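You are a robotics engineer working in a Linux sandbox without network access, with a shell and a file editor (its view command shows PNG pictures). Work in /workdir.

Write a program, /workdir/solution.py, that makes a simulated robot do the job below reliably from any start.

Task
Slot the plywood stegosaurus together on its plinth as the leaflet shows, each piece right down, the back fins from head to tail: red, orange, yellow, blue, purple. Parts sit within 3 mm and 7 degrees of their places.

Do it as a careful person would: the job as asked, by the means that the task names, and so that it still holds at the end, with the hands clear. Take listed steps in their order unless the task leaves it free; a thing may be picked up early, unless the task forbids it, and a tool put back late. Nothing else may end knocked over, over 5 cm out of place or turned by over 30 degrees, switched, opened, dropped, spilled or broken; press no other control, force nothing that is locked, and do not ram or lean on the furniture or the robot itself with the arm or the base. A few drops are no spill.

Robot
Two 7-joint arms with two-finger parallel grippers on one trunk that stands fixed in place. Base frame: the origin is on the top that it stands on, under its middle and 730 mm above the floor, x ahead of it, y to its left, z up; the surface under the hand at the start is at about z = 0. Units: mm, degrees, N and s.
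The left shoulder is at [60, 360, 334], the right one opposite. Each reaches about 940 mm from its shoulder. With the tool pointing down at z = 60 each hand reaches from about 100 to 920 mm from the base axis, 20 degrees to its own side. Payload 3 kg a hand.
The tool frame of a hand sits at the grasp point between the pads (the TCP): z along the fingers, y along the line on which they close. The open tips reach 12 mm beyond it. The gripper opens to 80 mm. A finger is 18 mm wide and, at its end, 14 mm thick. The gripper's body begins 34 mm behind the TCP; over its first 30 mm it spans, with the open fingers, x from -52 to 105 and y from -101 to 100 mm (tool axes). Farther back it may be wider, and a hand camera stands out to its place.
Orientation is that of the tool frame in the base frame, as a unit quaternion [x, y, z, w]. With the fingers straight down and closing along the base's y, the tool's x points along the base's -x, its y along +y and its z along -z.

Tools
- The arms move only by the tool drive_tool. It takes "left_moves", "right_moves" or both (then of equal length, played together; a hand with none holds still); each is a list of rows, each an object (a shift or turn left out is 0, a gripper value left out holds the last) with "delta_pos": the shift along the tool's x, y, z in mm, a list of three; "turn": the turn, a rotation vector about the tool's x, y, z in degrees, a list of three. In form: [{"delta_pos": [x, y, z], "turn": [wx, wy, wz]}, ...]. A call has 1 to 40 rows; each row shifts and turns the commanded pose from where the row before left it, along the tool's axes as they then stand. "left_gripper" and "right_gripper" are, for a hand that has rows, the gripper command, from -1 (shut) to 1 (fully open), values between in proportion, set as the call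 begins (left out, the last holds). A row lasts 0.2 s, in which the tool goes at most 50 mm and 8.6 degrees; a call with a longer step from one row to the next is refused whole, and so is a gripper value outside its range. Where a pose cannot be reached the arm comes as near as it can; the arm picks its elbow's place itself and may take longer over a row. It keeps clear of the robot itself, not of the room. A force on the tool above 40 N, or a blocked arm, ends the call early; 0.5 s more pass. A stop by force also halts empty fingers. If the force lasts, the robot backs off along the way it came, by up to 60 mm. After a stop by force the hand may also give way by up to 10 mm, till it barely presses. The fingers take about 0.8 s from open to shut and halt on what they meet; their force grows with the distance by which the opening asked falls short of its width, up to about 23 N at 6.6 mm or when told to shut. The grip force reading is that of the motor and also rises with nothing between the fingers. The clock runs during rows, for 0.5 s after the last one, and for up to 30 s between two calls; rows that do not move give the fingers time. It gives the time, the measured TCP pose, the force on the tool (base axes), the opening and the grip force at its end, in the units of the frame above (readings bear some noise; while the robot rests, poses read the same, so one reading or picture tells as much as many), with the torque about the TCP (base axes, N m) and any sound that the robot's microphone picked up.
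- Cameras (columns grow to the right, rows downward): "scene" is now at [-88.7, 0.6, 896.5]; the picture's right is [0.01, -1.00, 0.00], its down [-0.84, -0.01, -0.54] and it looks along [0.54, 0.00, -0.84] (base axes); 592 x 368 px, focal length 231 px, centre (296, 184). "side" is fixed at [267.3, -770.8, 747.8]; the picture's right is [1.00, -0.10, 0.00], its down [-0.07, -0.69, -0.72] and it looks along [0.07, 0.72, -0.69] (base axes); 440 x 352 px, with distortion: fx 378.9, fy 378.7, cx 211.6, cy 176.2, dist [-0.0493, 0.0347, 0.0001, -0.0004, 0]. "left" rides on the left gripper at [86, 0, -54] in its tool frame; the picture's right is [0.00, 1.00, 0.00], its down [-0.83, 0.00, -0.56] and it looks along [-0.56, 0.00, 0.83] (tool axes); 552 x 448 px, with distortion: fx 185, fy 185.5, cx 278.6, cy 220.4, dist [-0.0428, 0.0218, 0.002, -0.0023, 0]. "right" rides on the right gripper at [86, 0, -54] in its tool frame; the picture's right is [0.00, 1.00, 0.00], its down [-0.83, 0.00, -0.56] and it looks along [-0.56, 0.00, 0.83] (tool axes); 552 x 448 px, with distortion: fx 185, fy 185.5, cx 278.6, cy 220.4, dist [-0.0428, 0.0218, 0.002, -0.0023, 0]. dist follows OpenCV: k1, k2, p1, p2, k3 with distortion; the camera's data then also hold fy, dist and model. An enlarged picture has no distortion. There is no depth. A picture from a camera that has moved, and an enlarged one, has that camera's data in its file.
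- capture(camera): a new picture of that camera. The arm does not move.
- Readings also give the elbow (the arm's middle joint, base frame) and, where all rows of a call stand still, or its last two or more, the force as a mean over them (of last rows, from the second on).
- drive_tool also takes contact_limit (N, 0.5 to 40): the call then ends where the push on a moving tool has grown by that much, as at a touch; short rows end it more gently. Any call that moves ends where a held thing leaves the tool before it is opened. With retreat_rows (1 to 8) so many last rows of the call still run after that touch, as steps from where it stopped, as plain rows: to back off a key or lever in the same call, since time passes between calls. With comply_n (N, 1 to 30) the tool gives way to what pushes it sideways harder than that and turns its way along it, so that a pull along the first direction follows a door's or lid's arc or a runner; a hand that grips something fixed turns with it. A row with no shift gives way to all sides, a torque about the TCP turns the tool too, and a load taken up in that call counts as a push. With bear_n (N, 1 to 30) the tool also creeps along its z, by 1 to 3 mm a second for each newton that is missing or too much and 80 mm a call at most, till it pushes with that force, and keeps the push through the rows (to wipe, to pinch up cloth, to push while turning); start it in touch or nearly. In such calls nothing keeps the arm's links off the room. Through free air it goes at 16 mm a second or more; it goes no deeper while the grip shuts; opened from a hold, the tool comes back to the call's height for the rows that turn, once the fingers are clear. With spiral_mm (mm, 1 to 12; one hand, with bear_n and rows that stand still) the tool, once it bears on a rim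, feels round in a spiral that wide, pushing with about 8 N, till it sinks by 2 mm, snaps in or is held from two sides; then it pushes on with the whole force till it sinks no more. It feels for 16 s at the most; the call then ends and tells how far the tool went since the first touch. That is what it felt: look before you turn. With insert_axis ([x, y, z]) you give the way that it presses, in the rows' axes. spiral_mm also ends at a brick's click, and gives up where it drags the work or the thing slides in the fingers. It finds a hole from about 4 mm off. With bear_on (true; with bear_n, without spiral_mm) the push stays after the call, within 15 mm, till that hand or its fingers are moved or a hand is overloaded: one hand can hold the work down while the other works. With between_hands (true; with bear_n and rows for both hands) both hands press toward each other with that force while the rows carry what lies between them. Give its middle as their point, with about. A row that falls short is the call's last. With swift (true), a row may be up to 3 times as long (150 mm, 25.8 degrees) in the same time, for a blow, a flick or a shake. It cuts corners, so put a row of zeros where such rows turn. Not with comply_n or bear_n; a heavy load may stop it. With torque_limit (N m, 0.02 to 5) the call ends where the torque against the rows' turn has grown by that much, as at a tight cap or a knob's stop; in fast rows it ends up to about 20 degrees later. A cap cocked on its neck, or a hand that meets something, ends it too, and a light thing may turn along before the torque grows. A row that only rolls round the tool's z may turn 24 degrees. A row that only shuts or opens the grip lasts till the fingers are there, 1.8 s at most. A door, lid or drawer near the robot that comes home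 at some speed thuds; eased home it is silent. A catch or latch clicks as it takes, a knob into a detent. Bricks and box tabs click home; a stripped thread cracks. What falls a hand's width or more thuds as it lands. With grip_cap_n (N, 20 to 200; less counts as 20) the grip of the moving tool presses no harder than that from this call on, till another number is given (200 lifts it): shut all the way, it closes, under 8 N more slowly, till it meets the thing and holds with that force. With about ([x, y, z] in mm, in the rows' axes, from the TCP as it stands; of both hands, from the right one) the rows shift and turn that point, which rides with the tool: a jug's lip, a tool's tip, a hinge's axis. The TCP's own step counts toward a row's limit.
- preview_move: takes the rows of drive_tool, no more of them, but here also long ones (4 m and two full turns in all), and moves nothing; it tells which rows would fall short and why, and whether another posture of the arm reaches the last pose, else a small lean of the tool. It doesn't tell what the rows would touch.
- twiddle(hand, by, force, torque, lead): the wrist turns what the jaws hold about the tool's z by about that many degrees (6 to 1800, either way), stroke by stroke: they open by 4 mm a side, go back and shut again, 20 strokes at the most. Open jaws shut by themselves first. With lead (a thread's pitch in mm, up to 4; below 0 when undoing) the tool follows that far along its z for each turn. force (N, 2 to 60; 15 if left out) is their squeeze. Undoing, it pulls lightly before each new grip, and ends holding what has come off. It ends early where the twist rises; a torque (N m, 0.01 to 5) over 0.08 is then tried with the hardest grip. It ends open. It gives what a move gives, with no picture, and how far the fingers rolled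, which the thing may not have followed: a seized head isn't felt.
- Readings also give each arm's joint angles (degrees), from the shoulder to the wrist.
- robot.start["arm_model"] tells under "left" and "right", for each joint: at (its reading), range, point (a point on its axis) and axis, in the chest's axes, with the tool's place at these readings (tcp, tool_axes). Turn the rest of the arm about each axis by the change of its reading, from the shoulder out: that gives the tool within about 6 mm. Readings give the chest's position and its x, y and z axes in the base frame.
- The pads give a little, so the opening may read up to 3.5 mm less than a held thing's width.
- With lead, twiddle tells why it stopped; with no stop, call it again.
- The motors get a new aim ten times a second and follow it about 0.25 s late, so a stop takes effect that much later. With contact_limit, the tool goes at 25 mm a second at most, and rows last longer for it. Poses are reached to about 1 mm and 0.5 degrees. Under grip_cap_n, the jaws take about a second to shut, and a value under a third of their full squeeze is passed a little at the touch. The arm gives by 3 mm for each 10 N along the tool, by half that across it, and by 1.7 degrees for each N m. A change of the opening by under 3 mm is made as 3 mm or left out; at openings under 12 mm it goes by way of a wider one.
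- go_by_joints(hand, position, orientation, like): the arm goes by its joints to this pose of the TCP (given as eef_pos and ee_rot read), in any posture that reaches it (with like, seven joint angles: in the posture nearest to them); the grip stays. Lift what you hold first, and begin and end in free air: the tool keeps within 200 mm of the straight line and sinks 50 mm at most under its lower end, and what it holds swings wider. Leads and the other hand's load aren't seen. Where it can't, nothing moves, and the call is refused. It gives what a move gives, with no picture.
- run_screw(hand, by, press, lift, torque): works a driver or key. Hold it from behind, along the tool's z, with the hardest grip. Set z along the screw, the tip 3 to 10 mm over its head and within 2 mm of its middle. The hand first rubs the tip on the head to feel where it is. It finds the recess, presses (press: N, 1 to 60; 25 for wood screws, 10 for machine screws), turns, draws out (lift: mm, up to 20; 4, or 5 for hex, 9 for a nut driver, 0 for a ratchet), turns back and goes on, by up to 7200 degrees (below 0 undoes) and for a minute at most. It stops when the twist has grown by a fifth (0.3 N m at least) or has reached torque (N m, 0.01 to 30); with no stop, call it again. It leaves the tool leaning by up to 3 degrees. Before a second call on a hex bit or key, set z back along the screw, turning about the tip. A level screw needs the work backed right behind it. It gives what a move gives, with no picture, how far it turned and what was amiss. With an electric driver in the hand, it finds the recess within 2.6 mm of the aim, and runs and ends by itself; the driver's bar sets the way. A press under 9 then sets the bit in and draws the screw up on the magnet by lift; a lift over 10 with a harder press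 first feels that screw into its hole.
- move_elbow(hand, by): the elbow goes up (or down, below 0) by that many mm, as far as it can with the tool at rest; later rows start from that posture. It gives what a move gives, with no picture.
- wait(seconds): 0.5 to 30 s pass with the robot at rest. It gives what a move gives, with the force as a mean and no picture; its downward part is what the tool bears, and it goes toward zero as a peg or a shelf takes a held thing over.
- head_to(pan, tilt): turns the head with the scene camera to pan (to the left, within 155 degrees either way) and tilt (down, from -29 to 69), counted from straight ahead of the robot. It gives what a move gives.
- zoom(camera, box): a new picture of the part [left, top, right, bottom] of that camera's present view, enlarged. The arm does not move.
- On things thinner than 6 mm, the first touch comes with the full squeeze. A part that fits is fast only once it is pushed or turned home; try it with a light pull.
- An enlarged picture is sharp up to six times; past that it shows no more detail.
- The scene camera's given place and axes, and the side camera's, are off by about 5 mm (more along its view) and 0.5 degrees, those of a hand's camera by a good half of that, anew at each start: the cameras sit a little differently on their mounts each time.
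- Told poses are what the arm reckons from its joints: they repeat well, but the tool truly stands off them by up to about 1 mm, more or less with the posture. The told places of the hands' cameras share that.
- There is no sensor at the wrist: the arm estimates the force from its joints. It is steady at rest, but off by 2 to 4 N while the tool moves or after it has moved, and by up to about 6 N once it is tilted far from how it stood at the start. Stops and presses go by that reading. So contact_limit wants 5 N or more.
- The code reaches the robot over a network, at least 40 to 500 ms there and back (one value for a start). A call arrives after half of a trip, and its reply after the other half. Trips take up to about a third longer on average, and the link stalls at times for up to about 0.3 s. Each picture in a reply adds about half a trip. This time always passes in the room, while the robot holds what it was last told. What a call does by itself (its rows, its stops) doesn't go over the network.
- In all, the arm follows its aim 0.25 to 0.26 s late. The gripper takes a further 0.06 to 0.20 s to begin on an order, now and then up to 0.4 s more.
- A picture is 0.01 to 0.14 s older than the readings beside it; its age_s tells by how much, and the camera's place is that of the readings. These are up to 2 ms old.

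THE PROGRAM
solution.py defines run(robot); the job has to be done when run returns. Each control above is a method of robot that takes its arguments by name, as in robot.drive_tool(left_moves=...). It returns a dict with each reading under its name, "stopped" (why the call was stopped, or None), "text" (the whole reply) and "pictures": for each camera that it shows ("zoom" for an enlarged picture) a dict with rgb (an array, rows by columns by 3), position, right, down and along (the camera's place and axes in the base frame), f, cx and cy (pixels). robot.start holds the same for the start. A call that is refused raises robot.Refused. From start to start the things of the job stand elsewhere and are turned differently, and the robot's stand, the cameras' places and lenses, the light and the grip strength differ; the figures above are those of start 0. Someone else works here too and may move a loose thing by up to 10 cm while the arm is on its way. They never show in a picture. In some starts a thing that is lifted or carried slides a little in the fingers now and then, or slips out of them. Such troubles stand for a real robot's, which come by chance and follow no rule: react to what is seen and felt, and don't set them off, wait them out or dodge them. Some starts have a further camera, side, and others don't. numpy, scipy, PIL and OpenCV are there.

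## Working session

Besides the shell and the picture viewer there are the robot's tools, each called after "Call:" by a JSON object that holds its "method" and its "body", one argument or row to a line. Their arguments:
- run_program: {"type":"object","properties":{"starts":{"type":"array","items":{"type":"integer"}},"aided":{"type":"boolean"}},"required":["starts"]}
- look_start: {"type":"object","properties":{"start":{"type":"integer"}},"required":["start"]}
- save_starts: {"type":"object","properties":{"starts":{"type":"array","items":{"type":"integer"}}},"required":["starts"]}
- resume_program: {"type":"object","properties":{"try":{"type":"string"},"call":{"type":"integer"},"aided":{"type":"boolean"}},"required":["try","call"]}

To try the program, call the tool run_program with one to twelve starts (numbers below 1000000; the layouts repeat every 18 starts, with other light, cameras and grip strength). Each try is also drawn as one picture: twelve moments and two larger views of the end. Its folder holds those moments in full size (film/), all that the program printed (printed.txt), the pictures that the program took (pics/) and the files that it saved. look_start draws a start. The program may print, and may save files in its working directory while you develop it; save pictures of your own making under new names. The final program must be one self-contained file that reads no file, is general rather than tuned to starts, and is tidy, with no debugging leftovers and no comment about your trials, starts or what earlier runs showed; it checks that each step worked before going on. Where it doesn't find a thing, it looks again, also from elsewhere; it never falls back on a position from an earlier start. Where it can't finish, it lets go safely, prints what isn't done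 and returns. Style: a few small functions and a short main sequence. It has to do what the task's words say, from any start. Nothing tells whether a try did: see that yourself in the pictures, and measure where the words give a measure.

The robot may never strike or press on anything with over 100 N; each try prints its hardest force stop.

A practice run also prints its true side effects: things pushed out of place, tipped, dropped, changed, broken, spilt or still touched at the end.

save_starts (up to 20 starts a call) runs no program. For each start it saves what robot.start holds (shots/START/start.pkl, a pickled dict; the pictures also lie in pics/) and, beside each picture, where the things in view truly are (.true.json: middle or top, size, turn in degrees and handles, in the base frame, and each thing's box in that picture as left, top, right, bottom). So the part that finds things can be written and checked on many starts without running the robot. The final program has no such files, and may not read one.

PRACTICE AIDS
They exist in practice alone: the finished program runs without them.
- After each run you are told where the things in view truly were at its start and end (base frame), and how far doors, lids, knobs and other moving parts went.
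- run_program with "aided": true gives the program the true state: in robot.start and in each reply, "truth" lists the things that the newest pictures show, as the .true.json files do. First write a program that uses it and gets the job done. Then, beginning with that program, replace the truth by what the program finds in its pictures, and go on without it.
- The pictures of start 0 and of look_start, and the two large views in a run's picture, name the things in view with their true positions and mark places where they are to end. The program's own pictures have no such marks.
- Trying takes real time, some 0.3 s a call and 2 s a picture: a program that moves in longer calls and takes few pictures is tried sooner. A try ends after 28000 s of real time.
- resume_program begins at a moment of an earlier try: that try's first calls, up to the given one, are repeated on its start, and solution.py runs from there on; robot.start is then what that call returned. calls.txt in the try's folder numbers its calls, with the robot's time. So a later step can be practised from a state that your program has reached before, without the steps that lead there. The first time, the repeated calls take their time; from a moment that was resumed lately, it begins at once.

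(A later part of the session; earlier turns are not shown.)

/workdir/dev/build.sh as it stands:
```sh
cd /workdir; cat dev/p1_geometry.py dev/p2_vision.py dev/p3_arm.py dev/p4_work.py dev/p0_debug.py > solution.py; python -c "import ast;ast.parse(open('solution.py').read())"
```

```bash
cd /workdir && cat dev/p2_vision.py
```

```text
# ---------------------------------------------------------------- vision

PAINTS = {'red': (2, 11, 0.45), 'orange': (22, 8, 0.64), 'yellow': (46, 11, 0.66), 'green': (104, 42, 0.28),
          'teal': (172, 22, 0.25), 'blue': (228, 12, 0.40), 'purple': (290, 42, 0.28)}


def frame_of(picture):
    pose = shift(*picture['position'])
    pose[:3, :3] = Rotation.from_matrix([picture[k] for k in ('right', 'down', 'along')]).as_matrix().T
    return pose


def white_of(picture):
    """The colour of the bare top and walls as this camera shows it."""
    pixels = picture['rgb'].reshape(-1, 3).astype(float)
    low, high = pixels.min(1), pixels.max(1)
    pale = pixels[(low > np.percentile(low, 55)) & (high < 245) & (low > 0.6 * high)]
    return np.median(pale / pale.mean(1, keepdims=True), 0) * np.median(pale)


def lookup(image, spots):
    spots = spots.astype(np.float32)
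    return cv2.remap(image, spots[..., 0], spots[..., 1], cv2.INTER_LINEAR)


class View:
    """A picture, the place it was taken from, and the solids known to stand in the way."""

    def __init__(self, picture, white, pose, blockers=()):
        self.pose, self.blockers = pose, list(blockers)
        self.focal, self.centre = picture['f'], np.array([picture['cx'], picture['cy']]) - 0.5
        self.image = cv2.GaussianBlur((picture['rgb'] / white).astype(np.float32), (0, 0), 0.7)
        self.size = np.array(self.image.shape[1::-1])
        self.hsv = cv2.cvtColor(cv2.GaussianBlur(self.image, (0, 0), 0.6), cv2.COLOR_RGB2HSV)
        self.masks = {}

    def project(self, points):
        local = put(inv(self.pose), points)
        return local[..., :2] / np.maximum(local[..., 2:], 1) * self.focal + self.centre

    def mask(self, colour):
        if colour not in self.masks:
            hue, saturation, value = cv2.split(self.hsv)
            if colour == 'slate':
                red, _, blue = cv2.split(cv2.blur(self.image, (3, 3)))
                hit = (saturation * value < 0.15) & ((value < 0.45) | (value < 0.75) & (blue > 1.05 * red))
            else:
                middle, width, least = PAINTS[colour]
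                hit = (abs((hue - middle + 180) % 360 - 180) < width) & (saturation > least) & (saturation * value > 0.04)
            self.masks[colour] = hit.astype(np.float32)
        return self.masks[colour]

    def shows(self, points, blockers=()):
        spots = self.project(points)
        shown = ((spots > 4) & (spots < self.size - 5)).all(1)
        for solid, pose in (*self.blockers, *blockers):
            back = inv(pose)
            shown[shown] = ~solid.hides(put(back, points[shown]), put(back, self.pose[:3, 3]))
        return shown


class Edges:
    """The edges of a solid at a pose, and where a view shows them within so many mm of there."""

    def __init__(self, view, solid, pose, reach, floor=-np.inf):
        eye = put(inv(pose), view.pose[:3, 3])
        points, along, first, second = solid.samples.transpose(1, 0, 2)
        facing = [np.sum((eye - points) * normal, 1) > 0 for normal in (first, second)]
        outer = facing[0] != facing[1]
        keep = (outer | (facing[0] & (np.sum(first * second, 1) < 0.96))) & (put(pose, points)[:, 2] > floor)
        outside = put(pose, points + 0.1 * (first + second))
        keep[keep] = view.shows(outside[keep], [(solid, pose)])
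        behind = eye + 4 * (points + 0.4 * (first + second) - eye)[keep]
        self.view, self.points, self.outer = view, points[keep], outer[keep] & ~solid.hides(behind, eye)
        self.scale = view.focal / norm(eye - self.points, axis=1)
        self.spots = view.project(put(pose, self.points))
        tangents = view.project(put(pose, self.points + 0.1 * along[keep])) - self.spots
        self.lengths = (norm(tangents, axis=1) / 0.1 / self.scale).clip(0, 1)
        self.normals = tangents[:, ::-1] * (1, -1) / (norm(tangents, axis=1)[:, None] + 1e-9)
        self.normals *= np.sign(np.sum((view.project(outside[keep]) - self.spots) * self.normals, 1))[:, None]
        self.weights = np.zeros(0)
        if keep.any():
            self.reach = float(np.clip(reach * np.median(self.scale), 1.5, 45))
            self._seek(view.mask(solid.colour))

    def _seek(self, mask):
        steps = np.arange(-np.ceil(self.reach) - 3, np.ceil(self.reach) + 3.1, 0.5)
        lines = self.spots[:, None] + steps[:, None] * self.normals[:, None]
        aside = self.normals[:, None, ::-1] * (1, -1)
        profile = sum(lookup(self.view.image, lines + k * aside) for k in (-1.5, 0, 1.5)) / 3
        paint = lookup(mask, lines)
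        slope = norm(profile[:, 6:-4] - profile[:, 4:-6], axis=2)
        before, top, after = slope[:, :-2], slope[:, 1:-1], slope[:, 2:]
        inner, outer = paint[:, 1:-11], paint[:, 11:-1]
        peaks = top * (top >= after) * (top > before) * inner
        likely = np.where(self.outer[:, None], 1 - 0.85 * outer, outer) * np.exp(-(steps[6:-6] / self.reach) ** 2)
        best = np.arange(len(top)), (np.sqrt(peaks) * likely).argmax(1)
        bend = np.minimum(before - 2 * top + after, -1e-6)[best]
        found = steps[6:-6][best[1]] + (0.25 * (before - after)[best] / bend).clip(-0.5, 0.5)
        self.credit = 1 - 0.5 * outer[best]
        self.spots = self.spots + found[:, None] * self.normals
        self.weights = ((peaks * (likely > 0.01))[best] / 0.08 - 0.15).clip(0, 1) * self.lengths

    def misses(self, pose):
        return np.sum((self.view.project(put(pose, self.points)) - self.spots) * self.normals, 1)

    def support(self, pose):
        """The share of the outline that the picture bears out, in the direction where that is least."""
        close = (abs(self.misses(pose)) < 0.8 + 0.25 * self.scale) & (self.weights > 0.1 * self.lengths)
        angles = np.radians(np.arange(0, 180, 10))
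        shares = (self.normals @ [np.cos(angles), np.sin(angles)]) ** 2 * (self.lengths * self.outer)[:, None]
        return ((close * self.credit @ shares + 2) / (shares.sum(0) + 2)).min() * min(1, close.sum() / 30)


def nudge(step):
    return shift(*step[:3]) @ turn(*step[3:])


def fit(views, solid, guess, spread, reach=4.0, floor=-np.inf, start=None):
    """The pose near the guess that lays the solid's edges on those seen, and its support.

    The spread tells how far the guess may be off: in mm along, and degrees about, the solid's axes.
    """
    pose, spread = guess if start is None else start, np.array(spread, float)
    for reach in np.maximum(reach * np.array([1, 0.7, 0.45, 0.25, 0.12, 0]), 0.5):
        seen = [edges for edges in (Edges(v, solid, pose, reach, floor) for v in views) if edges.weights.sum() > 5]
        if not seen:
            return guess, 0.0
        for _ in range(3):
            normal, pull = np.diag(spread ** -2), np.concatenate(offset(guess, pose)) / spread ** 2
            for edges in seen:
                miss = edges.misses(pose)
                slope = np.array([edges.misses(pose @ nudge(step)) - miss for step in 0.01 * np.eye(6)]) / 0.01
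                noise = 0.25 * edges.reach
                weights = edges.weights / (1 + (miss / noise) ** 2) / (2 * noise ** 2)
                normal, pull = normal + slope * weights @ slope.T, pull + slope @ (weights * miss)
            pose = pose @ nudge(-np.linalg.solve(normal, pull))
    return pose, max(edges.support(pose) for edges in seen)


def agreement(view, solid, pose):
    """How much of the solid's edges the view shows just where they should be."""
    edges = Edges(view, solid, pose, 0.5)
    return np.sum(edges.weights * (abs(edges.misses(pose)) < 1))


def cover(view, solid, poses, floor):
    """For each pose, the solid's area in the picture that has its colour, less the rest of that area."""
    points, faces = solid.patches.transpose(1, 0, 2).astype(np.float32)
    local = (inv(view.pose) @ poses).astype(np.float32)
    spots = points @ local[:, :3, :3].transpose(0, 2, 1) + local[:, None, :3, 3]
    depth = np.maximum(spots[..., 2], 20)
    area = -np.einsum('mkj,mkj->mk', faces @ local[:, :3, :3].transpose(0, 2, 1), spots) / depth ** 3
    area *= (area > 0) & (poses[:, 2, :3] @ points.T + poses[:, 2, 3:] > floor)
    others = sum(view.mask(colour) for colour in PAINTS if colour != solid.colour)
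    worth = 2 * view.mask(solid.colour) - 1 + 0.6 * others
    return np.sum(area * lookup(worth, spots[..., :2] / depth[..., None] * view.focal + view.centre), 1)


def band(view, solid, poses, floor=None):
    """The same for a solid seen edge-on: how well its width, row by row, is that of the coloured band."""
    rows = np.arange(3, view.size[1] - 3, 5)
    local = inv(poses) @ view.pose
    across = (inv(view.pose) @ poses[0])[:3, 1]
    down = (rows - view.centre[1]) / view.focal
    rays = np.c_[-(across[1] * down + across[2]) / across[0], down, np.ones(len(rows))]
    columns = (rays[:, :1] + np.linspace(-0.16, 0.16, 321)) * view.focal + view.centre[0]
    seen = lookup(view.mask(solid.colour), np.stack([columns, rows[:, None] + 0 * columns], 2)).sum(1) / 1000
    flat = (rays @ local[:, :3, :3].transpose(0, 2, 1))[:, :, None, ::2].astype(np.float32)
    to_corner = (solid.outline - local[:, None, None, 0:3:2, 3]).astype(np.float32)
    scale = cross2(flat, solid.sides.astype(np.float32)) + 1e-9
    depth, on_side = cross2(to_corner, solid.sides) / scale, cross2(to_corner, flat) / scale
    width = 2 * solid.half / np.where((on_side >= 0) & (on_side < 1) & (depth > 0), depth, np.inf).min(2)
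    shown = (width > 0) | (seen > 0)
    return np.sum(shown / (1 + abs(width - seen) / 0.01), 1) / np.maximum(shown.sum(1), 1)


def search(view, solid, poses, spread, floor=-np.inf, rate=cover):
    """Fits the solid from the most promising of many poses; gives (pose, support), the best first."""
    if not len(poses):
        return []
    scores = np.concatenate([rate(view, solid, part, floor) for part in np.array_split(poses, len(poses) // 500 + 1)])
    marks = solid.radius * np.array([(0.7, 0, 0.7, 1 / solid.radius), (-0.7, 0, 0.7, 1 / solid.radius)])
    ends, found = poses @ marks.T, []
    while len(found) < 6 and scores.max() > 0:
        best = scores.argmax()
        found.append(fit([view], solid, poses[best], spread, max(4, solid.radius / 15), floor))
        scores[norm(ends - ends[best], axis=1).max(1) < 0.12 * solid.radius] = 0
    return sorted(found, key=lambda result: -result[1])


def placings(view, solid, stance, low, high, turns):
    """Poses of the solid in a stance all over a patch of the top, wherever its colour is near."""
    step = max(3, solid.radius / 20)
    x, y = np.meshgrid(np.arange(low[0], high[0], step), np.arange(low[1], high[1], step))
    core = put(stance, solid.middle)
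    places = np.stack([x, y, np.full(x.shape, core[2])], 2)
    size = int(12 * view.focal / norm(view.pose[:3, 3] - places.mean((0, 1)))) | 1
    places = places[lookup(cv2.blur(view.mask(solid.colour), (size, size)), view.project(places)) > 0.2]
    poses = np.array([turn(z=yaw) @ shift(*-core) @ stance for yaw in turns]) + np.zeros((len(places), 1, 4, 4))
    poses[:, :, :3, 3] += places[:, None]
    return poses.reshape(-1, 4, 4)


class Camera:
    """Takes enlarged pictures of chosen places, from the head or from a hand."""

    def __init__(self, robot, name, arm=None):
        self.robot, self.name, self.arm = robot, name, arm
        self.lens = robot.start['pictures'][name]
        self.white = white_of(self.lens)
        self.told = self.mount = inv(self.carrier()) @ frame_of(self.lens)

    def carrier(self):
        return self.arm.pose if self.arm else np.eye(4)

    def look(self, points=None, blockers=()):
        """A view of the points, or of everything."""
        size = np.array(self.lens['rgb'].shape[1::-1])
        low, high = 0 * size, size
        if self.arm:
            self.arm.note(self.robot.wait(seconds=0.5))
        if points is not None:
            local = put(inv(self.carrier() @ self.mount), np.reshape(points, (-1, 3)))
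            spots = local[:, :2] / np.maximum(local[:, 2:], 10) * self.lens['f'] + (self.lens['cx'], self.lens['cy'])
            low, high = (spots.min(0) - 10).clip(0, size - 60), (spots.max(0) + 10).clip(60, size)
        picture = self.robot.zoom(camera=self.name, box=[int(v) for v in (*low, *high)])['pictures']['zoom']
        if self.arm:
            self.arm.pose[:3, :3] = (frame_of(picture) @ inv(self.told))[:3, :3]
            fingers = [(FINGER, self.arm.pose @ turn(z=a) @ shift(self.arm.gap / 2)) for a in (90, -90)]
            blockers = [*blockers, *fingers, (PALM, self.arm.pose)]
        else:
            self.mount = frame_of(picture)
        return View(picture, self.white, self.carrier() @ self.mount, blockers)

    def calibrate(self):
        """Finds how the camera truly sits on the hand from how it shows the pads of the open fingers."""
        view = self.look(put(self.arm.pose, PADS.corners))
        view.blockers = []
        pads, support = fit([view], PADS, self.arm.pose, (3, 3, 3, 0.3, 0.05, 0.3), reach=6)
        if support > 0.6:
            self.mount = inv(pads) @ view.pose
        return support > 0.6
```

```bash
cd /workdir && cat dev/p3_arm.py dev/p0_debug.py
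```

```text
# ---------------------------------------------------------------- arms

HAND_BALLS = np.array([(0, y, -55, 24) for y in (-80, -40, 0, 40, 80)] +
                      [(0, 0, -3, 16), (88, 0, -58, 22), (-40, 0, -62, 24)], float)
LINK_RADII = np.array([62, 62, 62, 62, 55, 52, 50, 50, 52, 52, 52, 52, 48, 50], float)
MAST = np.array([(0, 0, z, 45) for z in range(0, 900, 50)], float)


class Arm:
    """One arm's kinematics, for many postures at once, and its moves."""

    def __init__(self, robot, hand):
        self.robot, self.hand = robot, hand
        model, chest = robot.start['arm_model'][hand], np.array(robot.start['chest position'])
        self.zero, self.limits = np.radians(model['at']), np.radians(model['range']).T
        self.points = np.array(model['point']) + chest
        self.axes = np.array(model['axis']) / norm(model['axis'], axis=1)[:, None]
        self.home = shift(*(chest + model['tcp']))
        self.home[:3, :3] = Rotation.from_matrix(np.transpose(model['tool_axes'])).as_matrix()
        self.side = np.sign(self.points[0, 1])
        self.base = np.array([(*self.points[0, :2], z, 78) for z in range(40, 360, 60)])
        self.seeds = np.random.default_rng(0).uniform(*self.limits, (160, 7))
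        self.note(robot.start)
        self.aim = self.pose

    def note(self, reply):
        self.pose = shift(*reply[self.hand + '_eef_pos'])
        self.pose[:3, :3] = Rotation.from_quat(reply[self.hand + '_ee_rot']).as_matrix()
        self.posture = np.radians(reply[self.hand + '_joint angles'])
        self.gap = reply[self.hand + '_finger_gap']
        self.force = np.array(reply[self.hand + '_wrist_force'])
        self.torque = np.array(reply[self.hand + '_ft_torque'])
        self.stopped = reply['stopped']

    def forward(self, postures):
        """The tool's poses, and each joint's point and axis."""
        axes_now, place = np.eye(3)[None], np.zeros((len(postures), 3))
        points, axes = [], []
        for point, axis, angle in zip(self.points, self.axes, (postures - self.zero).T[..., None, None]):
            points.append(axes_now @ point + place)
            axes.append(axes_now @ axis + 0 * place)
            spin = np.cross(np.eye(3), axis)
            axes_now = axes_now @ (np.eye(3) + np.sin(angle) * spin + (1 - np.cos(angle)) * (spin @ spin))
            place = points[-1] - axes_now @ point
        links = np.tile(np.eye(4), (len(postures), 1, 1))
        links[:, :3, :3], links[:, :3, 3] = axes_now, place
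        return links @ self.home, np.stack(points, 1), np.stack(axes, 1)

    def solve(self, goal, postures, rounds):
        """Draws the postures to the goal; tells which got there."""
        for _ in range(rounds):
            tools, points, axes = self.forward(postures)
            twist = Rotation.from_matrix(goal[:3, :3] @ tools[:, :3, :3].transpose(0, 2, 1)).as_rotvec()
            miss = np.c_[(goal[:3, 3] - tools[:, :3, 3]) / 300, twist]
            slope = np.concatenate([np.cross(axes, tools[:, None, :3, 3] - points) / 300, axes], 2)
            pull = np.linalg.solve(slope.transpose(0, 2, 1) @ slope + 1e-3 * np.eye(6), miss[..., None])
            step = (slope @ pull)[..., 0]
            step /= np.maximum(1, 2 * abs(step).max(1, keepdims=True))
            postures = (postures + step).clip(self.limits[0] + 0.02, self.limits[1] - 0.02)
        return postures, norm(miss, axis=1) < 3e-3

    def balls(self, postures, load=()):
        """Balls (x, y, z, radius) that cover the links, then the hand and its load."""
        tools, points, axes = self.forward(postures)
        shoulder, upper, elbow, wrist = (points[:, j] for j in (0, 2, 3, 4))
        fore = axes[:, 4] * np.sign(np.sum(axes[:, 4] * (wrist - elbow), 1, keepdims=True))
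        tcp, down = tools[:, :3, 3], tools[:, :3, 2]
        links = [(shoulder + upper) / 2, (shoulder + 3 * upper) / 4, elbow + 40 * axes[:, 3], elbow - 40 * axes[:, 3],
                 wrist - 300 * fore, wrist - 210 * fore, wrist - 120 * fore + 45 * axes[:, 5],
                 wrist - 120 * fore - 45 * axes[:, 5], wrist + 55 * axes[:, 5], wrist - 55 * axes[:, 5], wrist,
                 tcp - 207 * down, tcp - 255 * down, tcp - 140 * down]
        carried = np.array([*HAND_BALLS, *load])
        centres = np.concatenate([np.stack(links, 1), tcp[:, None] + carried[:, :3] @ tools[:, :3, :3].transpose(0, 2, 1)], 1)
        radii = np.broadcast_to(np.r_[LINK_RADII, carried[:, 3]][:, None], (*centres.shape[:2], 1))
        return np.concatenate([centres, radii], 2)

    def slide(self, goal, speed=30.0, gap=None, **options):
        """Takes the tool straight to the goal, at so many mm a row."""
        moved, turned = offset(self.aim, goal)
        count = int(min(40, max(1, np.ceil(norm(moved) / speed), np.ceil(norm(turned) / 7))))
        rows = [{'delta_pos': (turn(*(-turned * i / count))[:3, :3] @ moved / count).tolist(),
                 'turn': (turned / count).tolist()} for i in range(count)]
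        if gap is not None:
            options[self.hand + '_gripper'] = gap / 40 - 1
        self.note(self.robot.drive_tool(**{self.hand + '_moves': rows}, **options))
        self.aim = self.pose if self.stopped or not near(self.pose, goal, 12, 6) else goal
        return not self.stopped

    def steer(self, goal, mm, degrees):
        """Goes to the goal and takes out what the readings still show amiss."""
        self.slide(goal, speed=6)
        for _ in range(4):
            if near(self.pose, goal, mm, degrees) or self.stopped:
                break
            self.slide(self.aim @ nudge(0.5 * np.concatenate(offset(self.pose, goal))))

    def grip(self, gap):
        self.slide(self.aim, gap=gap)

    def swing(self, posture):
        """Takes the arm to the posture by its joints."""
        goal = self.forward(posture[None])[0][0]
        try:
            self.note(self.robot.go_by_joints(
                hand=self.hand, position=goal[:3, 3].tolist(), like=np.degrees(posture).tolist(),
                orientation=Rotation.from_matrix(goal[:3, :3]).as_quat().tolist()))
        except self.robot.Refused as refusal:
            raise Trouble(f'the {self.hand} arm cannot go that way ({refusal})')
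        self.aim = self.pose if self.stopped else goal
        if self.stopped:
            raise Trouble(f'the {self.hand} arm was stopped on its way ({self.stopped})')


def least_gap(balls, others):
    gaps = norm(balls[:, :, None, :3] - others[:, :3], axis=3) - others[:, 3]
    return gaps.min(2) - balls[..., 3]


class Planner:
    """Chooses postures and ways that keep an arm off its stops, the robot and the things."""

    def __init__(self, arms):
        self.arms = arms
        self.things = np.array([(0, 0, -1000, 1)], float)
        self.back = 450

    def cost(self, arm, postures, load=(), floor=None):
        """With a floor, the hand and its load keep above it and off the things as well."""
        other = self.arms['left' if arm.hand == 'right' else 'right']
        balls = arm.balls(postures, load)
        x, y, z, radius = balls.transpose(2, 0, 1)
        gaps = np.minimum(least_gap(balls, np.r_[MAST, other.base, other.balls(other.posture[None])[0]]),
                          np.minimum(760 - x, 850 - abs(y)) - radius)
        gaps[:, 5:] = np.minimum(gaps[:, 5:], least_gap(balls[:, 5:], arm.base) + 10)
        clear = np.minimum(least_gap(balls, self.things), z - radius - np.full(z.shape[1], floor or 60))
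        if floor is None:
            clear[:, len(LINK_RADII):] = np.inf
        leaflet = np.maximum(0.87 * (self.back - x) + 0.5 * z, z - 275) - radius
        margins = np.degrees(np.minimum(postures - arm.limits[0], arm.limits[1] - postures))
        return (((14 - margins).clip(0) / 4) ** 2).sum(1) + (((45 - gaps.min(1)).clip(0) / 10) ** 2
                + ((20 - clear.min(1)).clip(0) / 6) ** 2 + ((20 - leaflet.min(1)).clip(0) / 20) ** 2
                + ((60 - np.degrees(postures[:, 3])).clip(0) / 8) ** 2)

    def postures(self, arm, poses):
        """The postures at the first pose from which the arm follows the others, and their costs."""
        first, ok = arm.solve(poses[0], np.r_[arm.posture[None], arm.seeds], 35)
        first = now = first[ok]
        if not len(first):
            return first, np.zeros(0)
        costs = self.cost(arm, first)
        for pose in poses[1:]:
            later, ok = arm.solve(pose, now, 8)
            costs = np.maximum(costs, self.cost(arm, later) + np.where(ok, 0, np.inf))
            costs += 2 * (abs(later - now).max(1) - 0.4).clip(0)
            now = later
        return first[np.isfinite(costs)], costs[np.isfinite(costs)]

    def route(self, arm, goal, load, floor):
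        """The postures to pass on the best of some ways to the goal."""
        rng = np.random.default_rng(1)
        mix = np.linspace(0, 1, 14)[:, None]
        best, via, spread = np.inf, (arm.posture + goal) / 2, 0.0
        for attempt in range(150):
            trial = (via + spread * rng.normal(size=7)).clip(*arm.limits)
            way = np.r_[arm.posture + mix * (trial - arm.posture), trial + mix * (goal - trial)]
            costs = self.cost(arm, way, load, floor)
            excess = (costs - max(costs[0], costs[-1])).clip(0)
            total = excess.max() + excess.mean() + 0.5 * norm(np.diff(way, axis=0), axis=1).sum()
            if total < best:
                best, via, chosen, worst = total, trial, way, excess.max()
            if worst < 0.5:
                break
            spread = rng.uniform(0.05, 0.6)
        return chosen, worst

# DEBUG
import time,pickle
_RAW=True
def _name(s): return next(k for k,v in {**SOLIDS,'plinth':PLINTH,'finger':FINGER,'palm':PALM}.items() if v is s)
_init=View.__init__
def _i(self,picture,white,*a):
    self.picture={k:v for k,v in picture.items()}; self.white=white; _init(self,picture,white,*a)
View.__init__=_i
np.set_printoptions(suppress=True, linewidth=200, precision=2)
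_LOG = open('log.txt', 'w'); _N = [0]
def log(*a):
    print(*[round(float(x), 2) if isinstance(x, (float, np.floating)) else x for x in a], file=_LOG, flush=True)
def six(p): return np.r_[p[:3,3],Rotation.from_matrix(p[:3,:3]).as_euler('xyz',degrees=True)]
def keep(view,items):
    sc=1
    im=np.clip(170*np.clip(view.image,0,9)**.8,0,255).astype(np.uint8)[:448,:,::-1].copy()
    for it in items:
        solid,pose=it[:2]; e=Edges(view,solid,pose,.5,*it[2:])
        if not len(e.weights): continue
        for q,w,m,k in zip(view.project(put(pose,e.points)),e.weights/(e.lengths+1e-9),e.misses(pose),e.scale):
            cv2.circle(im,(int(q[0]+.5),int(q[1]+.5)),1,(255,255,255) if w>.1 and abs(m)<.8+.25*k else (255,0,255),-1)
    _N[0]+=1
    if _RAW: pickle.dump(dict(picture=view.picture,white=view.white,pose=view.pose,blockers=[(_name(s),p) for s,p in view.blockers],items=[(_name(i[0]),*i[1:]) for i in items]),open(f'k{_N[0]:03d}.pkl','wb'))
    cv2.imwrite(f'k{_N[0]:03d}.jpg',im[::-1,::-1]); print(f'      (k{_N[0]})',file=_LOG,flush=True)
```

```bash
cd /workdir && cat dev/p4_work.py; cat dev/lib.py
```

```text
# ---------------------------------------------------------------- the work

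AREA = np.array([(70, -720), (560, 640)])
UPRIGHT = (10, 10, 0.7, 1.5, 1.5, 10)
SEATED = (3, 3, 3, 1.5, 1.5, 1.5)
IN_HAND = (10, 0.5, 10, 0.5, 10, 0.5)
SLIDES = np.array([shift(x, 0, z) @ turn(y=a) for x in range(-16, 17, 2) for z in range(-16, 17, 2)
                   for a in range(-30, 31, 3)])
OPEN, CLEAR = 22, 140


def grasp(x, z, lean, side=1):
    """The tool in a piece's frame: at x, z, leaning toward +x, with the camera on top."""
    return shift(x, 0, z) @ turn(y=180 + lean) @ turn(z=90 - 90 * side)


def grasps(name):
    """The ways to hold a piece that leave the hand clear of the others, each with how much it is disliked."""
    if name == 'body':
        return [(grasp(0, 63, 0), 0), (grasp(0, 63, 0, -1), 0)]
    if 'legs' in name:
        return [(grasp(0, 72, 0), 0), (grasp(9, 73, 25), 0.5), (grasp(12, 72, 45), 2)]
    steep = grasp(22, 45, 55)
    if name == 'purple':
        return [(steep, 0)]
    return [(grasp(20, min(44, 14 + 38 * FIN_SCALES[name]), 30), 0), (grasp(18, 40, 0), 1), (steep, 2)]


def both_ways(name, pose):
    return [pose] if name == 'body' else [pose, pose @ turn(z=180)]


def box_round(pose, solid, margin):
    signs = np.array(np.meshgrid((-1, 1), (-1, 1), (-1, 1))).reshape(3, -1).T
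    return put(pose, solid.corners).reshape(-1, 1, 3) + margin * signs * (1, 1, 0.2)


def balls_of(solid, pose):
    points = put(pose, solid.patches[::max(1, len(solid.patches) // 24), 0] * (1, 0, 1))
    return np.c_[points, np.full(len(points), 14)]


class Builder:
    def __init__(self, robot):
        self.robot = robot
        self.arms = {hand: Arm(robot, hand) for hand in ('left', 'right')}
        self.cameras = {hand: Camera(robot, hand, arm) for hand, arm in self.arms.items()}
        self.scene = Camera(robot, 'scene')
        self.planner = Planner(self.arms)
        self.plinth, self.loose, self.seated = None, {}, []
        self.arm, self.held = None, None

    # -- getting about

    def model(self):
        """The plinth and what is seated on it."""
        if self.plinth is None:
            return []
        return [(PLINTH, self.plinth)] + [(SOLIDS[name], self.plinth @ SEATS[name]) for name in self.seated]

    def travel(self, arm, poses):
        """Takes the tool to the first pose, in a posture from which it can follow the others."""
        self.planner.things = np.concatenate([MAST[:1]] + [balls_of(*thing) for thing in self.model()[1:]])
        postures, costs = self.planner.postures(arm, poses)
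        if not len(postures):
            raise Trouble(f'the {arm.hand} arm does not reach')
        goal = postures[np.argmin(costs + 0.6 * abs(postures - arm.posture).sum(1))]
        load = balls_of(SOLIDS[self.held[0]], self.held[1])[::2] if self.held and arm is self.arm else ()
        way, worst = self.planner.route(arm, goal, load, CLEAR - 25)
        log('travel', arm.hand, poses[0][:3, 3], 'cost', costs.min(), 'route', worst, np.degrees(goal))
        gone = np.r_[0, np.cumsum(abs(np.diff(way, axis=0)).max(1))]
        for part in np.linspace(0, 1, int(gone[-1] / 0.7) + 2)[1:]:
            arm.swing(way[np.searchsorted(gone, part * gone[-1] - 1e-9)])
        arm.slide(poses[0])

    def park(self, arm):
        arm.slide(raised(arm.aim, max(0, 240 - arm.aim[2, 3])), gap=80)
        self.travel(arm, [shift(330, arm.side * 620, 340) @ turn(y=180)])

    def use(self, arm):
        if self.arm not in (None, arm):
            self.park(self.arm)
        self.arm = arm

    def look(self, points=None, but=None):
        blockers = [thing for thing in self.model() if thing[0] is not but]
        return self.cameras[self.arm.hand].look(points, blockers)

    # -- finding things

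    def standing(self, view, solid, area):
        """The poses at which the view shows such a piece standing in a rack."""
        poses = placings(view, solid, shift(z=RACK_FLOOR), *area, range(0, 360 if solid is BODY else 180, 6))
        taken, found = [pose for other, pose in self.model() if other is solid], []
        for _ in range(2 if solid is LEG else 1):
            for other in taken + found:
                poses = poses[norm(poses[:, :2, 3] - other[:2, 3], axis=1) > 30]
            fits = search(view, solid, poses, UPRIGHT, RACK_TOP + 1)[:1]
            if solid is BODY:
                fits += [fit([view], solid, pose @ turn(z=180), UPRIGHT, 10, RACK_TOP + 1) for pose, _ in fits]
            pose, support = max(fits, key=lambda result: result[1], default=(None, 0))
            if support > 0.72 and all(norm(pose[:2, 3] - other[:2, 3]) > 30 for other in taken + found):
                log('  seen', solid.colour, six(pose), support)
                found.append(pose)
        return found

    def take_stock(self, view):
        if self.plinth is None:
            poses = placings(view, PLINTH, np.eye(4), *AREA, range(-180, 0, 6))
            for pose, support in search(view, PLINTH, poses, (10, 10, 1, 0.3, 0.3, 5), 2)[:1]:
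                log('  plinth', six(pose), support)
                self.plinth = pose if support > 0.52 else None
        for name, solid in SOLIDS.items():
            if name not in self.loose and name not in self.seated:
                others = [pose for other, pose in self.loose.items() if SOLIDS[other] is solid]
                for pose in self.standing(view, solid, AREA):
                    if all(norm(pose[:3, 3] - other[:3, 3]) > 35 for other in others):
                        self.loose.setdefault(name, pose)

    def survey(self, wanted):
        """Looks over the top, from the head and then from the hands, till the plinth and these pieces are found."""
        def done():
            return self.plinth is not None and all(name in self.loose for name in wanted)

        for middle in (0, 330, -330):
            if not done():
                self.take_stock(self.scene.look([(x, middle + y, 40) for x in AREA[:, 0] for y in (-310, 310)]))
        hands = ('left', 'right') if 'legs' in wanted[0] else ('right', 'left')
        for hand in hands:
            for x, y in ((380, 430), (420, 150)):
                if not done():
                    self.use(self.arms[hand])
                    self.travel(self.arm, [shift(x, self.arm.side * y, 290) @ turn(y=205)])
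                    self.take_stock(self.look([(x - 100 + u, self.arm.side * y + v, 40)
                                               for u in (-200, 220) for v in (-260, 260)]))
        if not done():
            raise Trouble('it is nowhere to be seen' if self.plinth is not None else 'the plinth is not to be seen')

    def start(self):
        self.robot.head_to(pan=0, tilt=62)
        self.scene.look()
        for arm in self.arms.values():
            arm.slide(raised(arm.aim, max(0, 370 - arm.aim[2, 3])), gap=80)
        for hand, arm in self.arms.items():
            self.park(arm)
            ok = self.cameras[hand].calibrate()
            log('calibrated', hand, ok, six(inv(self.cameras[hand].told) @ self.cameras[hand].mount))

    # -- picking

    def hover_height(self, name):
        """How far above its seat a piece is clear of all that is seated."""
        top = max(pose[2, 3] + solid.height for solid, pose in self.model())
        return max(top + 30, CLEAR) - (self.plinth @ SEATS[name])[2, 3]

    def choose(self, name, pose):
        """The arm and the grasp that best reach both the piece and its seat."""
        def cost(arm, base, tool, rise):
            return self.planner.postures(arm, [raised(base @ tool, h) for h in np.linspace(rise, 0, 4)])[1].min(initial=999)

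        options = []
        for arm in self.arms.values():
            for tool, dislike in grasps(name):
                seat = min(cost(arm, base, tool, self.hover_height(name)) for base in both_ways(name, self.plinth @ SEATS[name]))
                options += [(seat + cost(arm, base, tool, CLEAR) + dislike + (arm is not self.arm), arm, base, tool)
                            for base in both_ways(name, pose) if seat < 999]
        best = min(options, key=lambda option: option[0], default=[999])
        if best[0] >= 999:
            raise Trouble('no arm reaches it')
        log('choose', name, best[0], best[1].hand, six(best[2]), six(best[3]))
        return best[1:]

    def approach(self, name):
        """Brings a hand over the piece and measures it; gives the piece's pose and the grasp."""
        solid = SOLIDS[name]
        for _ in range(4):
            if name not in self.loose:
                self.survey([name])
            arm, pose, tool = self.choose(name, self.loose.pop(name))
            self.use(arm)
            above = raised(pose @ tool, CLEAR - 20)
            aside = (70 if solid is BODY else 40) * np.sign((arm.pose[:3, 3] - above[:3, 3]) @ above[:3, 1])
            self.travel(arm, [above @ shift(y=aside), raised(pose @ tool, 60), pose @ tool])
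            area = pose[:2, 3] + [(-140, -140), (140, 140)]
            found = self.standing(self.look(box_round(pose, solid, 40)), solid, area) or self.standing(self.look(), solid, area)
            if not found:
                continue
            seen = min(found, key=lambda other: norm(other[:3, 3] - pose[:3, 3]))
            seen = min(both_ways(name, seen), key=lambda other: norm(offset(pose, other)[1]))
            self.loose[name] = seen
            if not near(pose, seen, 60, 15):
                continue
            arm.slide(raised(seen @ tool, CLEAR - 20))
            arm.slide(raised(seen @ tool, max(solid.height, 68) - tool[2, 3] + 30))
            view = self.look(box_round(seen, solid, 8))
            pose, support = fit([view], solid, seen, (2, 2, 0.5, 1, 1, 1), 3, RACK_TOP + 1)
            log('  close', six(pose), support, np.concatenate(offset(seen, pose)))
            keep(view, [(solid, pose, RACK_TOP + 1)])
            if support > 0.7:
                return pose, tool
            arm.slide(raised(seen @ tool, CLEAR - 20))
        raise Trouble('it is not where it was seen')

    def pick(self, name):
        pose, tool = self.approach(name)
        arm, goal = self.arm, pose @ tool
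        arm.slide(raised(goal, arm.aim[2, 3] - goal[2, 3]), gap=OPEN)
        arm.steer(raised(goal, SOLIDS[name].height - tool[2, 3] + 22), 0.6, 0.5)
        if not arm.slide(goal, speed=5, contact_limit=10):
            arm.slide(raised(arm.aim, CLEAR))
            raise Trouble('the fingers met something on the way down')
        arm.grip(0)
        log('  gripped', arm.gap, arm.force, np.concatenate(offset(goal, arm.pose)))
        del self.loose[name]
        self.held = name, inv(tool)
        arm.slide(raised(goal, 20), speed=5)
        arm.slide(raised(goal, CLEAR), speed=20)
        self.check_hold()

    def check_hold(self):
        """Measures how the piece sits in the fingers."""
        name, hold = self.held
        solid, arm = SOLIDS[name], self.arm
        if not 5 < arm.gap < 12:
            self.held = None
            arm.grip(OPEN)
            raise Trouble('it is not in the fingers')
        view = self.look(box_round(arm.pose @ hold, solid, 10))

        def best(fits):
            return max(fits, key=lambda result: agreement(view, solid, result[0]))

        pose, support = best([fit([view], solid, arm.pose @ hold, IN_HAND, 2),
                              *search(view, solid, arm.pose @ SLIDES @ hold, IN_HAND, rate=band)])
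        pose, support = best(fit([view], solid, pose @ shift(x, 0, z), IN_HAND, 2)
                             for x, z in ((0, 0), (1.5, 0), (-1.5, 0), (0, 1.5), (0, -1.5)))
        log('  hold', np.concatenate(offset(hold, inv(arm.pose) @ pose)), support, agreement(view, solid, pose), arm.gap)
        keep(view, [(solid, pose)])
        self.held = name, inv(arm.pose) @ pose

    # -- placing

    def measure_seat(self, name, reach):
        """Where the piece has to go, as the carrying hand's camera shows it."""
        base = 'body' if name in FIN_SCALES else None
        solid, place = (BODY, SEATS['body']) if base else (PLINTH, np.eye(4))
        view = self.look(box_round(self.plinth @ place, solid, reach), but=solid)
        view.blockers.append((SOLIDS[name], self.arm.pose @ self.held[1]))
        pose, support = fit([view], solid, self.plinth @ place, (reach, reach, 2, 0.5, 0.5, 2), reach, 2)
        log('  seat', six(pose @ inv(place)), support)
        keep(view, [(solid, pose, 2)])
        if support < 0.5:
            raise Trouble('its seat is not to be seen')
        if not base:
            self.plinth = pose
        return pose @ inv(place) @ SEATS[name]

    def place(self, name):
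        arm, rise = self.arm, self.hover_height(name)
        depth = 30 if name in FIN_SCALES else 40 if name == 'body' else 15

        def path(seat):
            return [raised(seat @ inv(self.held[1]), h) for h in np.linspace(rise, 0, 4)]

        seat = min(both_ways(name, self.plinth @ SEATS[name]), key=lambda s: self.planner.postures(arm, path(s))[1].min(initial=999))
        flip = inv(self.plinth @ SEATS[name]) @ seat
        self.travel(arm, path(seat))
        self.check_hold()
        seat = self.measure_seat(name, 4 if self.seated else 20) @ flip
        for aside in (0, 0, 0.4, -0.4, 0.8, -0.8, 0, 1.2, -1.2):
            arm.slide(raised(seat @ inv(self.held[1]), depth + 8), speed=12)
            self.check_hold()
            seat = self.measure_seat(name, 2) @ flip
            goal = seat @ shift(y=aside) @ inv(self.held[1])
            arm.steer(raised(goal, depth + 2), 0.35, 0.3)
            log('  over', np.concatenate(offset(seat, arm.pose @ self.held[1])))
            arm.slide(raised(arm.aim, -depth - 6), speed=1, contact_limit=5)
            log('  down', np.concatenate(offset(seat, arm.pose @ self.held[1])), arm.force)
            if arm.pose[2, 3] - goal[2, 3] >= 3.5:
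                along = seat[:3, 1 if 'legs' in name else 0]
                pressed = raised(arm.aim, -2)
                for way in (0, 1.6, -1.6, 0):
                    arm.slide(shift(*(way * along)) @ pressed, speed=0.4)
                    log('  scrub', np.concatenate(offset(seat, arm.pose @ self.held[1])), arm.force)
                arm.slide(raised(arm.aim, goal[2, 3] - 4 - arm.aim[2, 3]), speed=1, contact_limit=6)
                log('  down2', np.concatenate(offset(seat, arm.pose @ self.held[1])), arm.force)
            if arm.pose[2, 3] - goal[2, 3] < 3.5:
                self.check_hold()
                log('  in', np.concatenate(offset(self.measure_seat(name, 2) @ flip, arm.pose @ self.held[1])))
                break
            arm.slide(raised(arm.aim, goal[2, 3] + depth + 4 - arm.aim[2, 3]), speed=4)
        else:
            raise Trouble('it does not go into its slot')
        arm.grip(OPEN)
        self.held = None
        arm.slide(raised(arm.aim, 30), speed=6)
        arm.slide(raised(arm.aim, rise - 30))
        arm.grip(80)
        solid = SOLIDS[name]
        view = self.look(box_round(seat, solid, 10))
        pose, support = fit([view], solid, seat, SEATED, 3)
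        log('  seated', np.concatenate(offset(seat, pose)), support)
        keep(view, [(solid, pose)])
        self.seated.append(name)


def run(robot):
    builder = Builder(robot)
    builder.start()
    builder.survey(list(SOLIDS))
    try:
        for name in SOLIDS:
            builder.pick(name)
            builder.place(name)
    except Trouble as trouble:
        print(name, trouble)
        log('TROUBLE', name, trouble)
        builder.scene.look()
        builder.look()
    builder.park(builder.arm)
import sys,time,pickle,os
for _f in ('p1_geometry','p2_vision','p3_arm'): exec(open(f'/workdir/dev/{_f}.py').read())
def log(*a): pass
np.set_printoptions(suppress=True,linewidth=190,precision=2)
def draw(view,items,sc=1.5,flip=False,gamma=.8):
    im=np.clip(170*np.clip(view.image,0,9)**gamma,0,255).astype(np.uint8)[:448,:,::-1]
    im=cv2.resize(im,None,fx=sc,fy=sc,interpolation=cv2.INTER_CUBIC)
    for it in items:
        solid,pose=it[:2]; e=Edges(view,solid,pose,.5,*it[2:])
        if not len(e.weights): continue
        for q,w,m,k in zip(view.project(put(pose,e.points)),e.weights/(e.lengths+1e-9),e.misses(pose),e.scale):
            c=(255,255,255) if w>.1 and abs(m)<.8+.25*k else (255,0,255)
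            cv2.circle(im,(int((q[0]+.5)*sc),int((q[1]+.5)*sc)),1,c,-1)
    return im[::-1,::-1].copy() if flip else im
def mont(ims,cols,out='/workdir/pics/m.png',sc=1):
    H=max(i.shape[0] for i in ims); W=max(i.shape[1] for i in ims); rows=(len(ims)+cols-1)//cols
    M=np.zeros((rows*H,cols*W,3),np.uint8)
    for k,i in enumerate(ims): M[k//cols*H:k//cols*H+i.shape[0],k%cols*W:k%cols*W+i.shape[1]]=i
    cv2.imwrite(out,cv2.resize(M,None,fx=sc,fy=sc,interpolation=cv2.INTER_AREA))
def six(p): return np.r_[p[:3,3],Rotation.from_matrix(p[:3,:3]).as_euler('xyz',degrees=True)]
ALL={**SOLIDS,'plinth':PLINTH,'finger':FINGER,'palm':PALM}
def loadk(f):
    d=pickle.load(open(f,'rb')); return View(d['picture'],d['white'],d['pose'],[(ALL[n],p) for n,p in d['blockers']]),[(ALL[i[0]],*i[1:]) for i in d['items']]
```

View /workdir/pics/m.png

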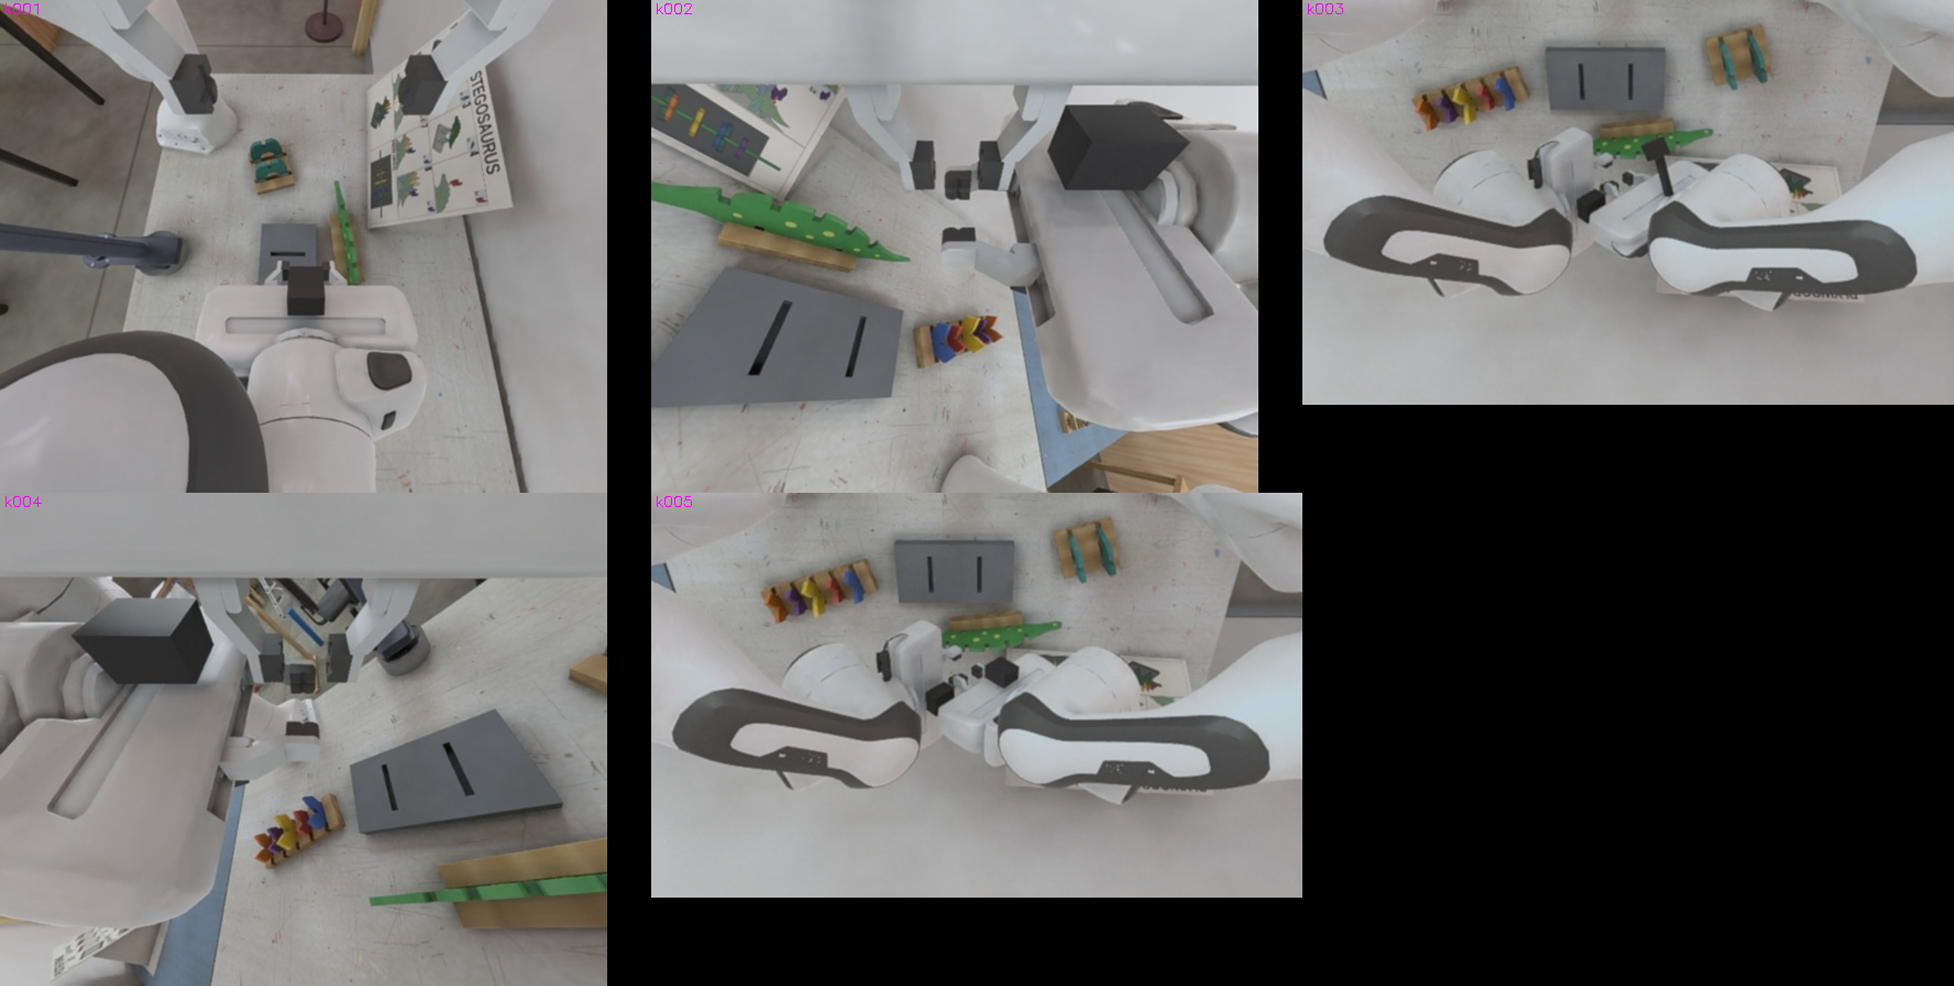

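```bash
cd /workdir && sh dev/build.sh && ls runs | tail -30 && ls runs/017_start0 runs/017_start0/* | head -60
```

```text
002_start0
003_start0
004_start0
005_start0
006_start0
006_start10
006_start14
006_start16
006_start5
006_start6
007_start0
008_start0
009_start0
010_start0
010_start1
010_start2
011_start1
012_start1
012_start3
012_start4
013_start1
014_start1
015_start1
016_start1
017_start0
runs/017_start0/calls.txt
runs/017_start0/film.png
runs/017_start0/k001.jpg
runs/017_start0/k001.pkl
runs/017_start0/k002.jpg
runs/017_start0/k002.pkl
runs/017_start0/k003.jpg
runs/017_start0/k003.pkl
runs/017_start0/k004.jpg
runs/017_start0/k004.pkl
runs/017_start0/k005.jpg
runs/017_start0/k005.pkl
runs/017_start0/log.txt
runs/017_start0/printed.txt
runs/017_start0/r0.pkl
runs/017_start0/solution.py

runs/017_start0:
calls.txt
film
film.png
k001.jpg
k001.pkl
k002.jpg
k002.pkl
k003.jpg
k003.pkl
k004.jpg
k004.pkl
k005.jpg
k005.pkl
log.txt
pics
printed.txt
r0.pkl
solution.py

runs/017_start0/film:
00_0s.png
01_12s.png
02_17s.png
03_29s.png
04_34s.png
05_45s.png
06_50s.png
07_61s.png
08_67s.png
09_79s.png
10_84s.png
11_90s.png

runs/017_start0/pics:
000_left.json
000_left.png
000_right.json
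000_right.png
000_scene.json
000_scene.png
000_side.json
000_side.png
```

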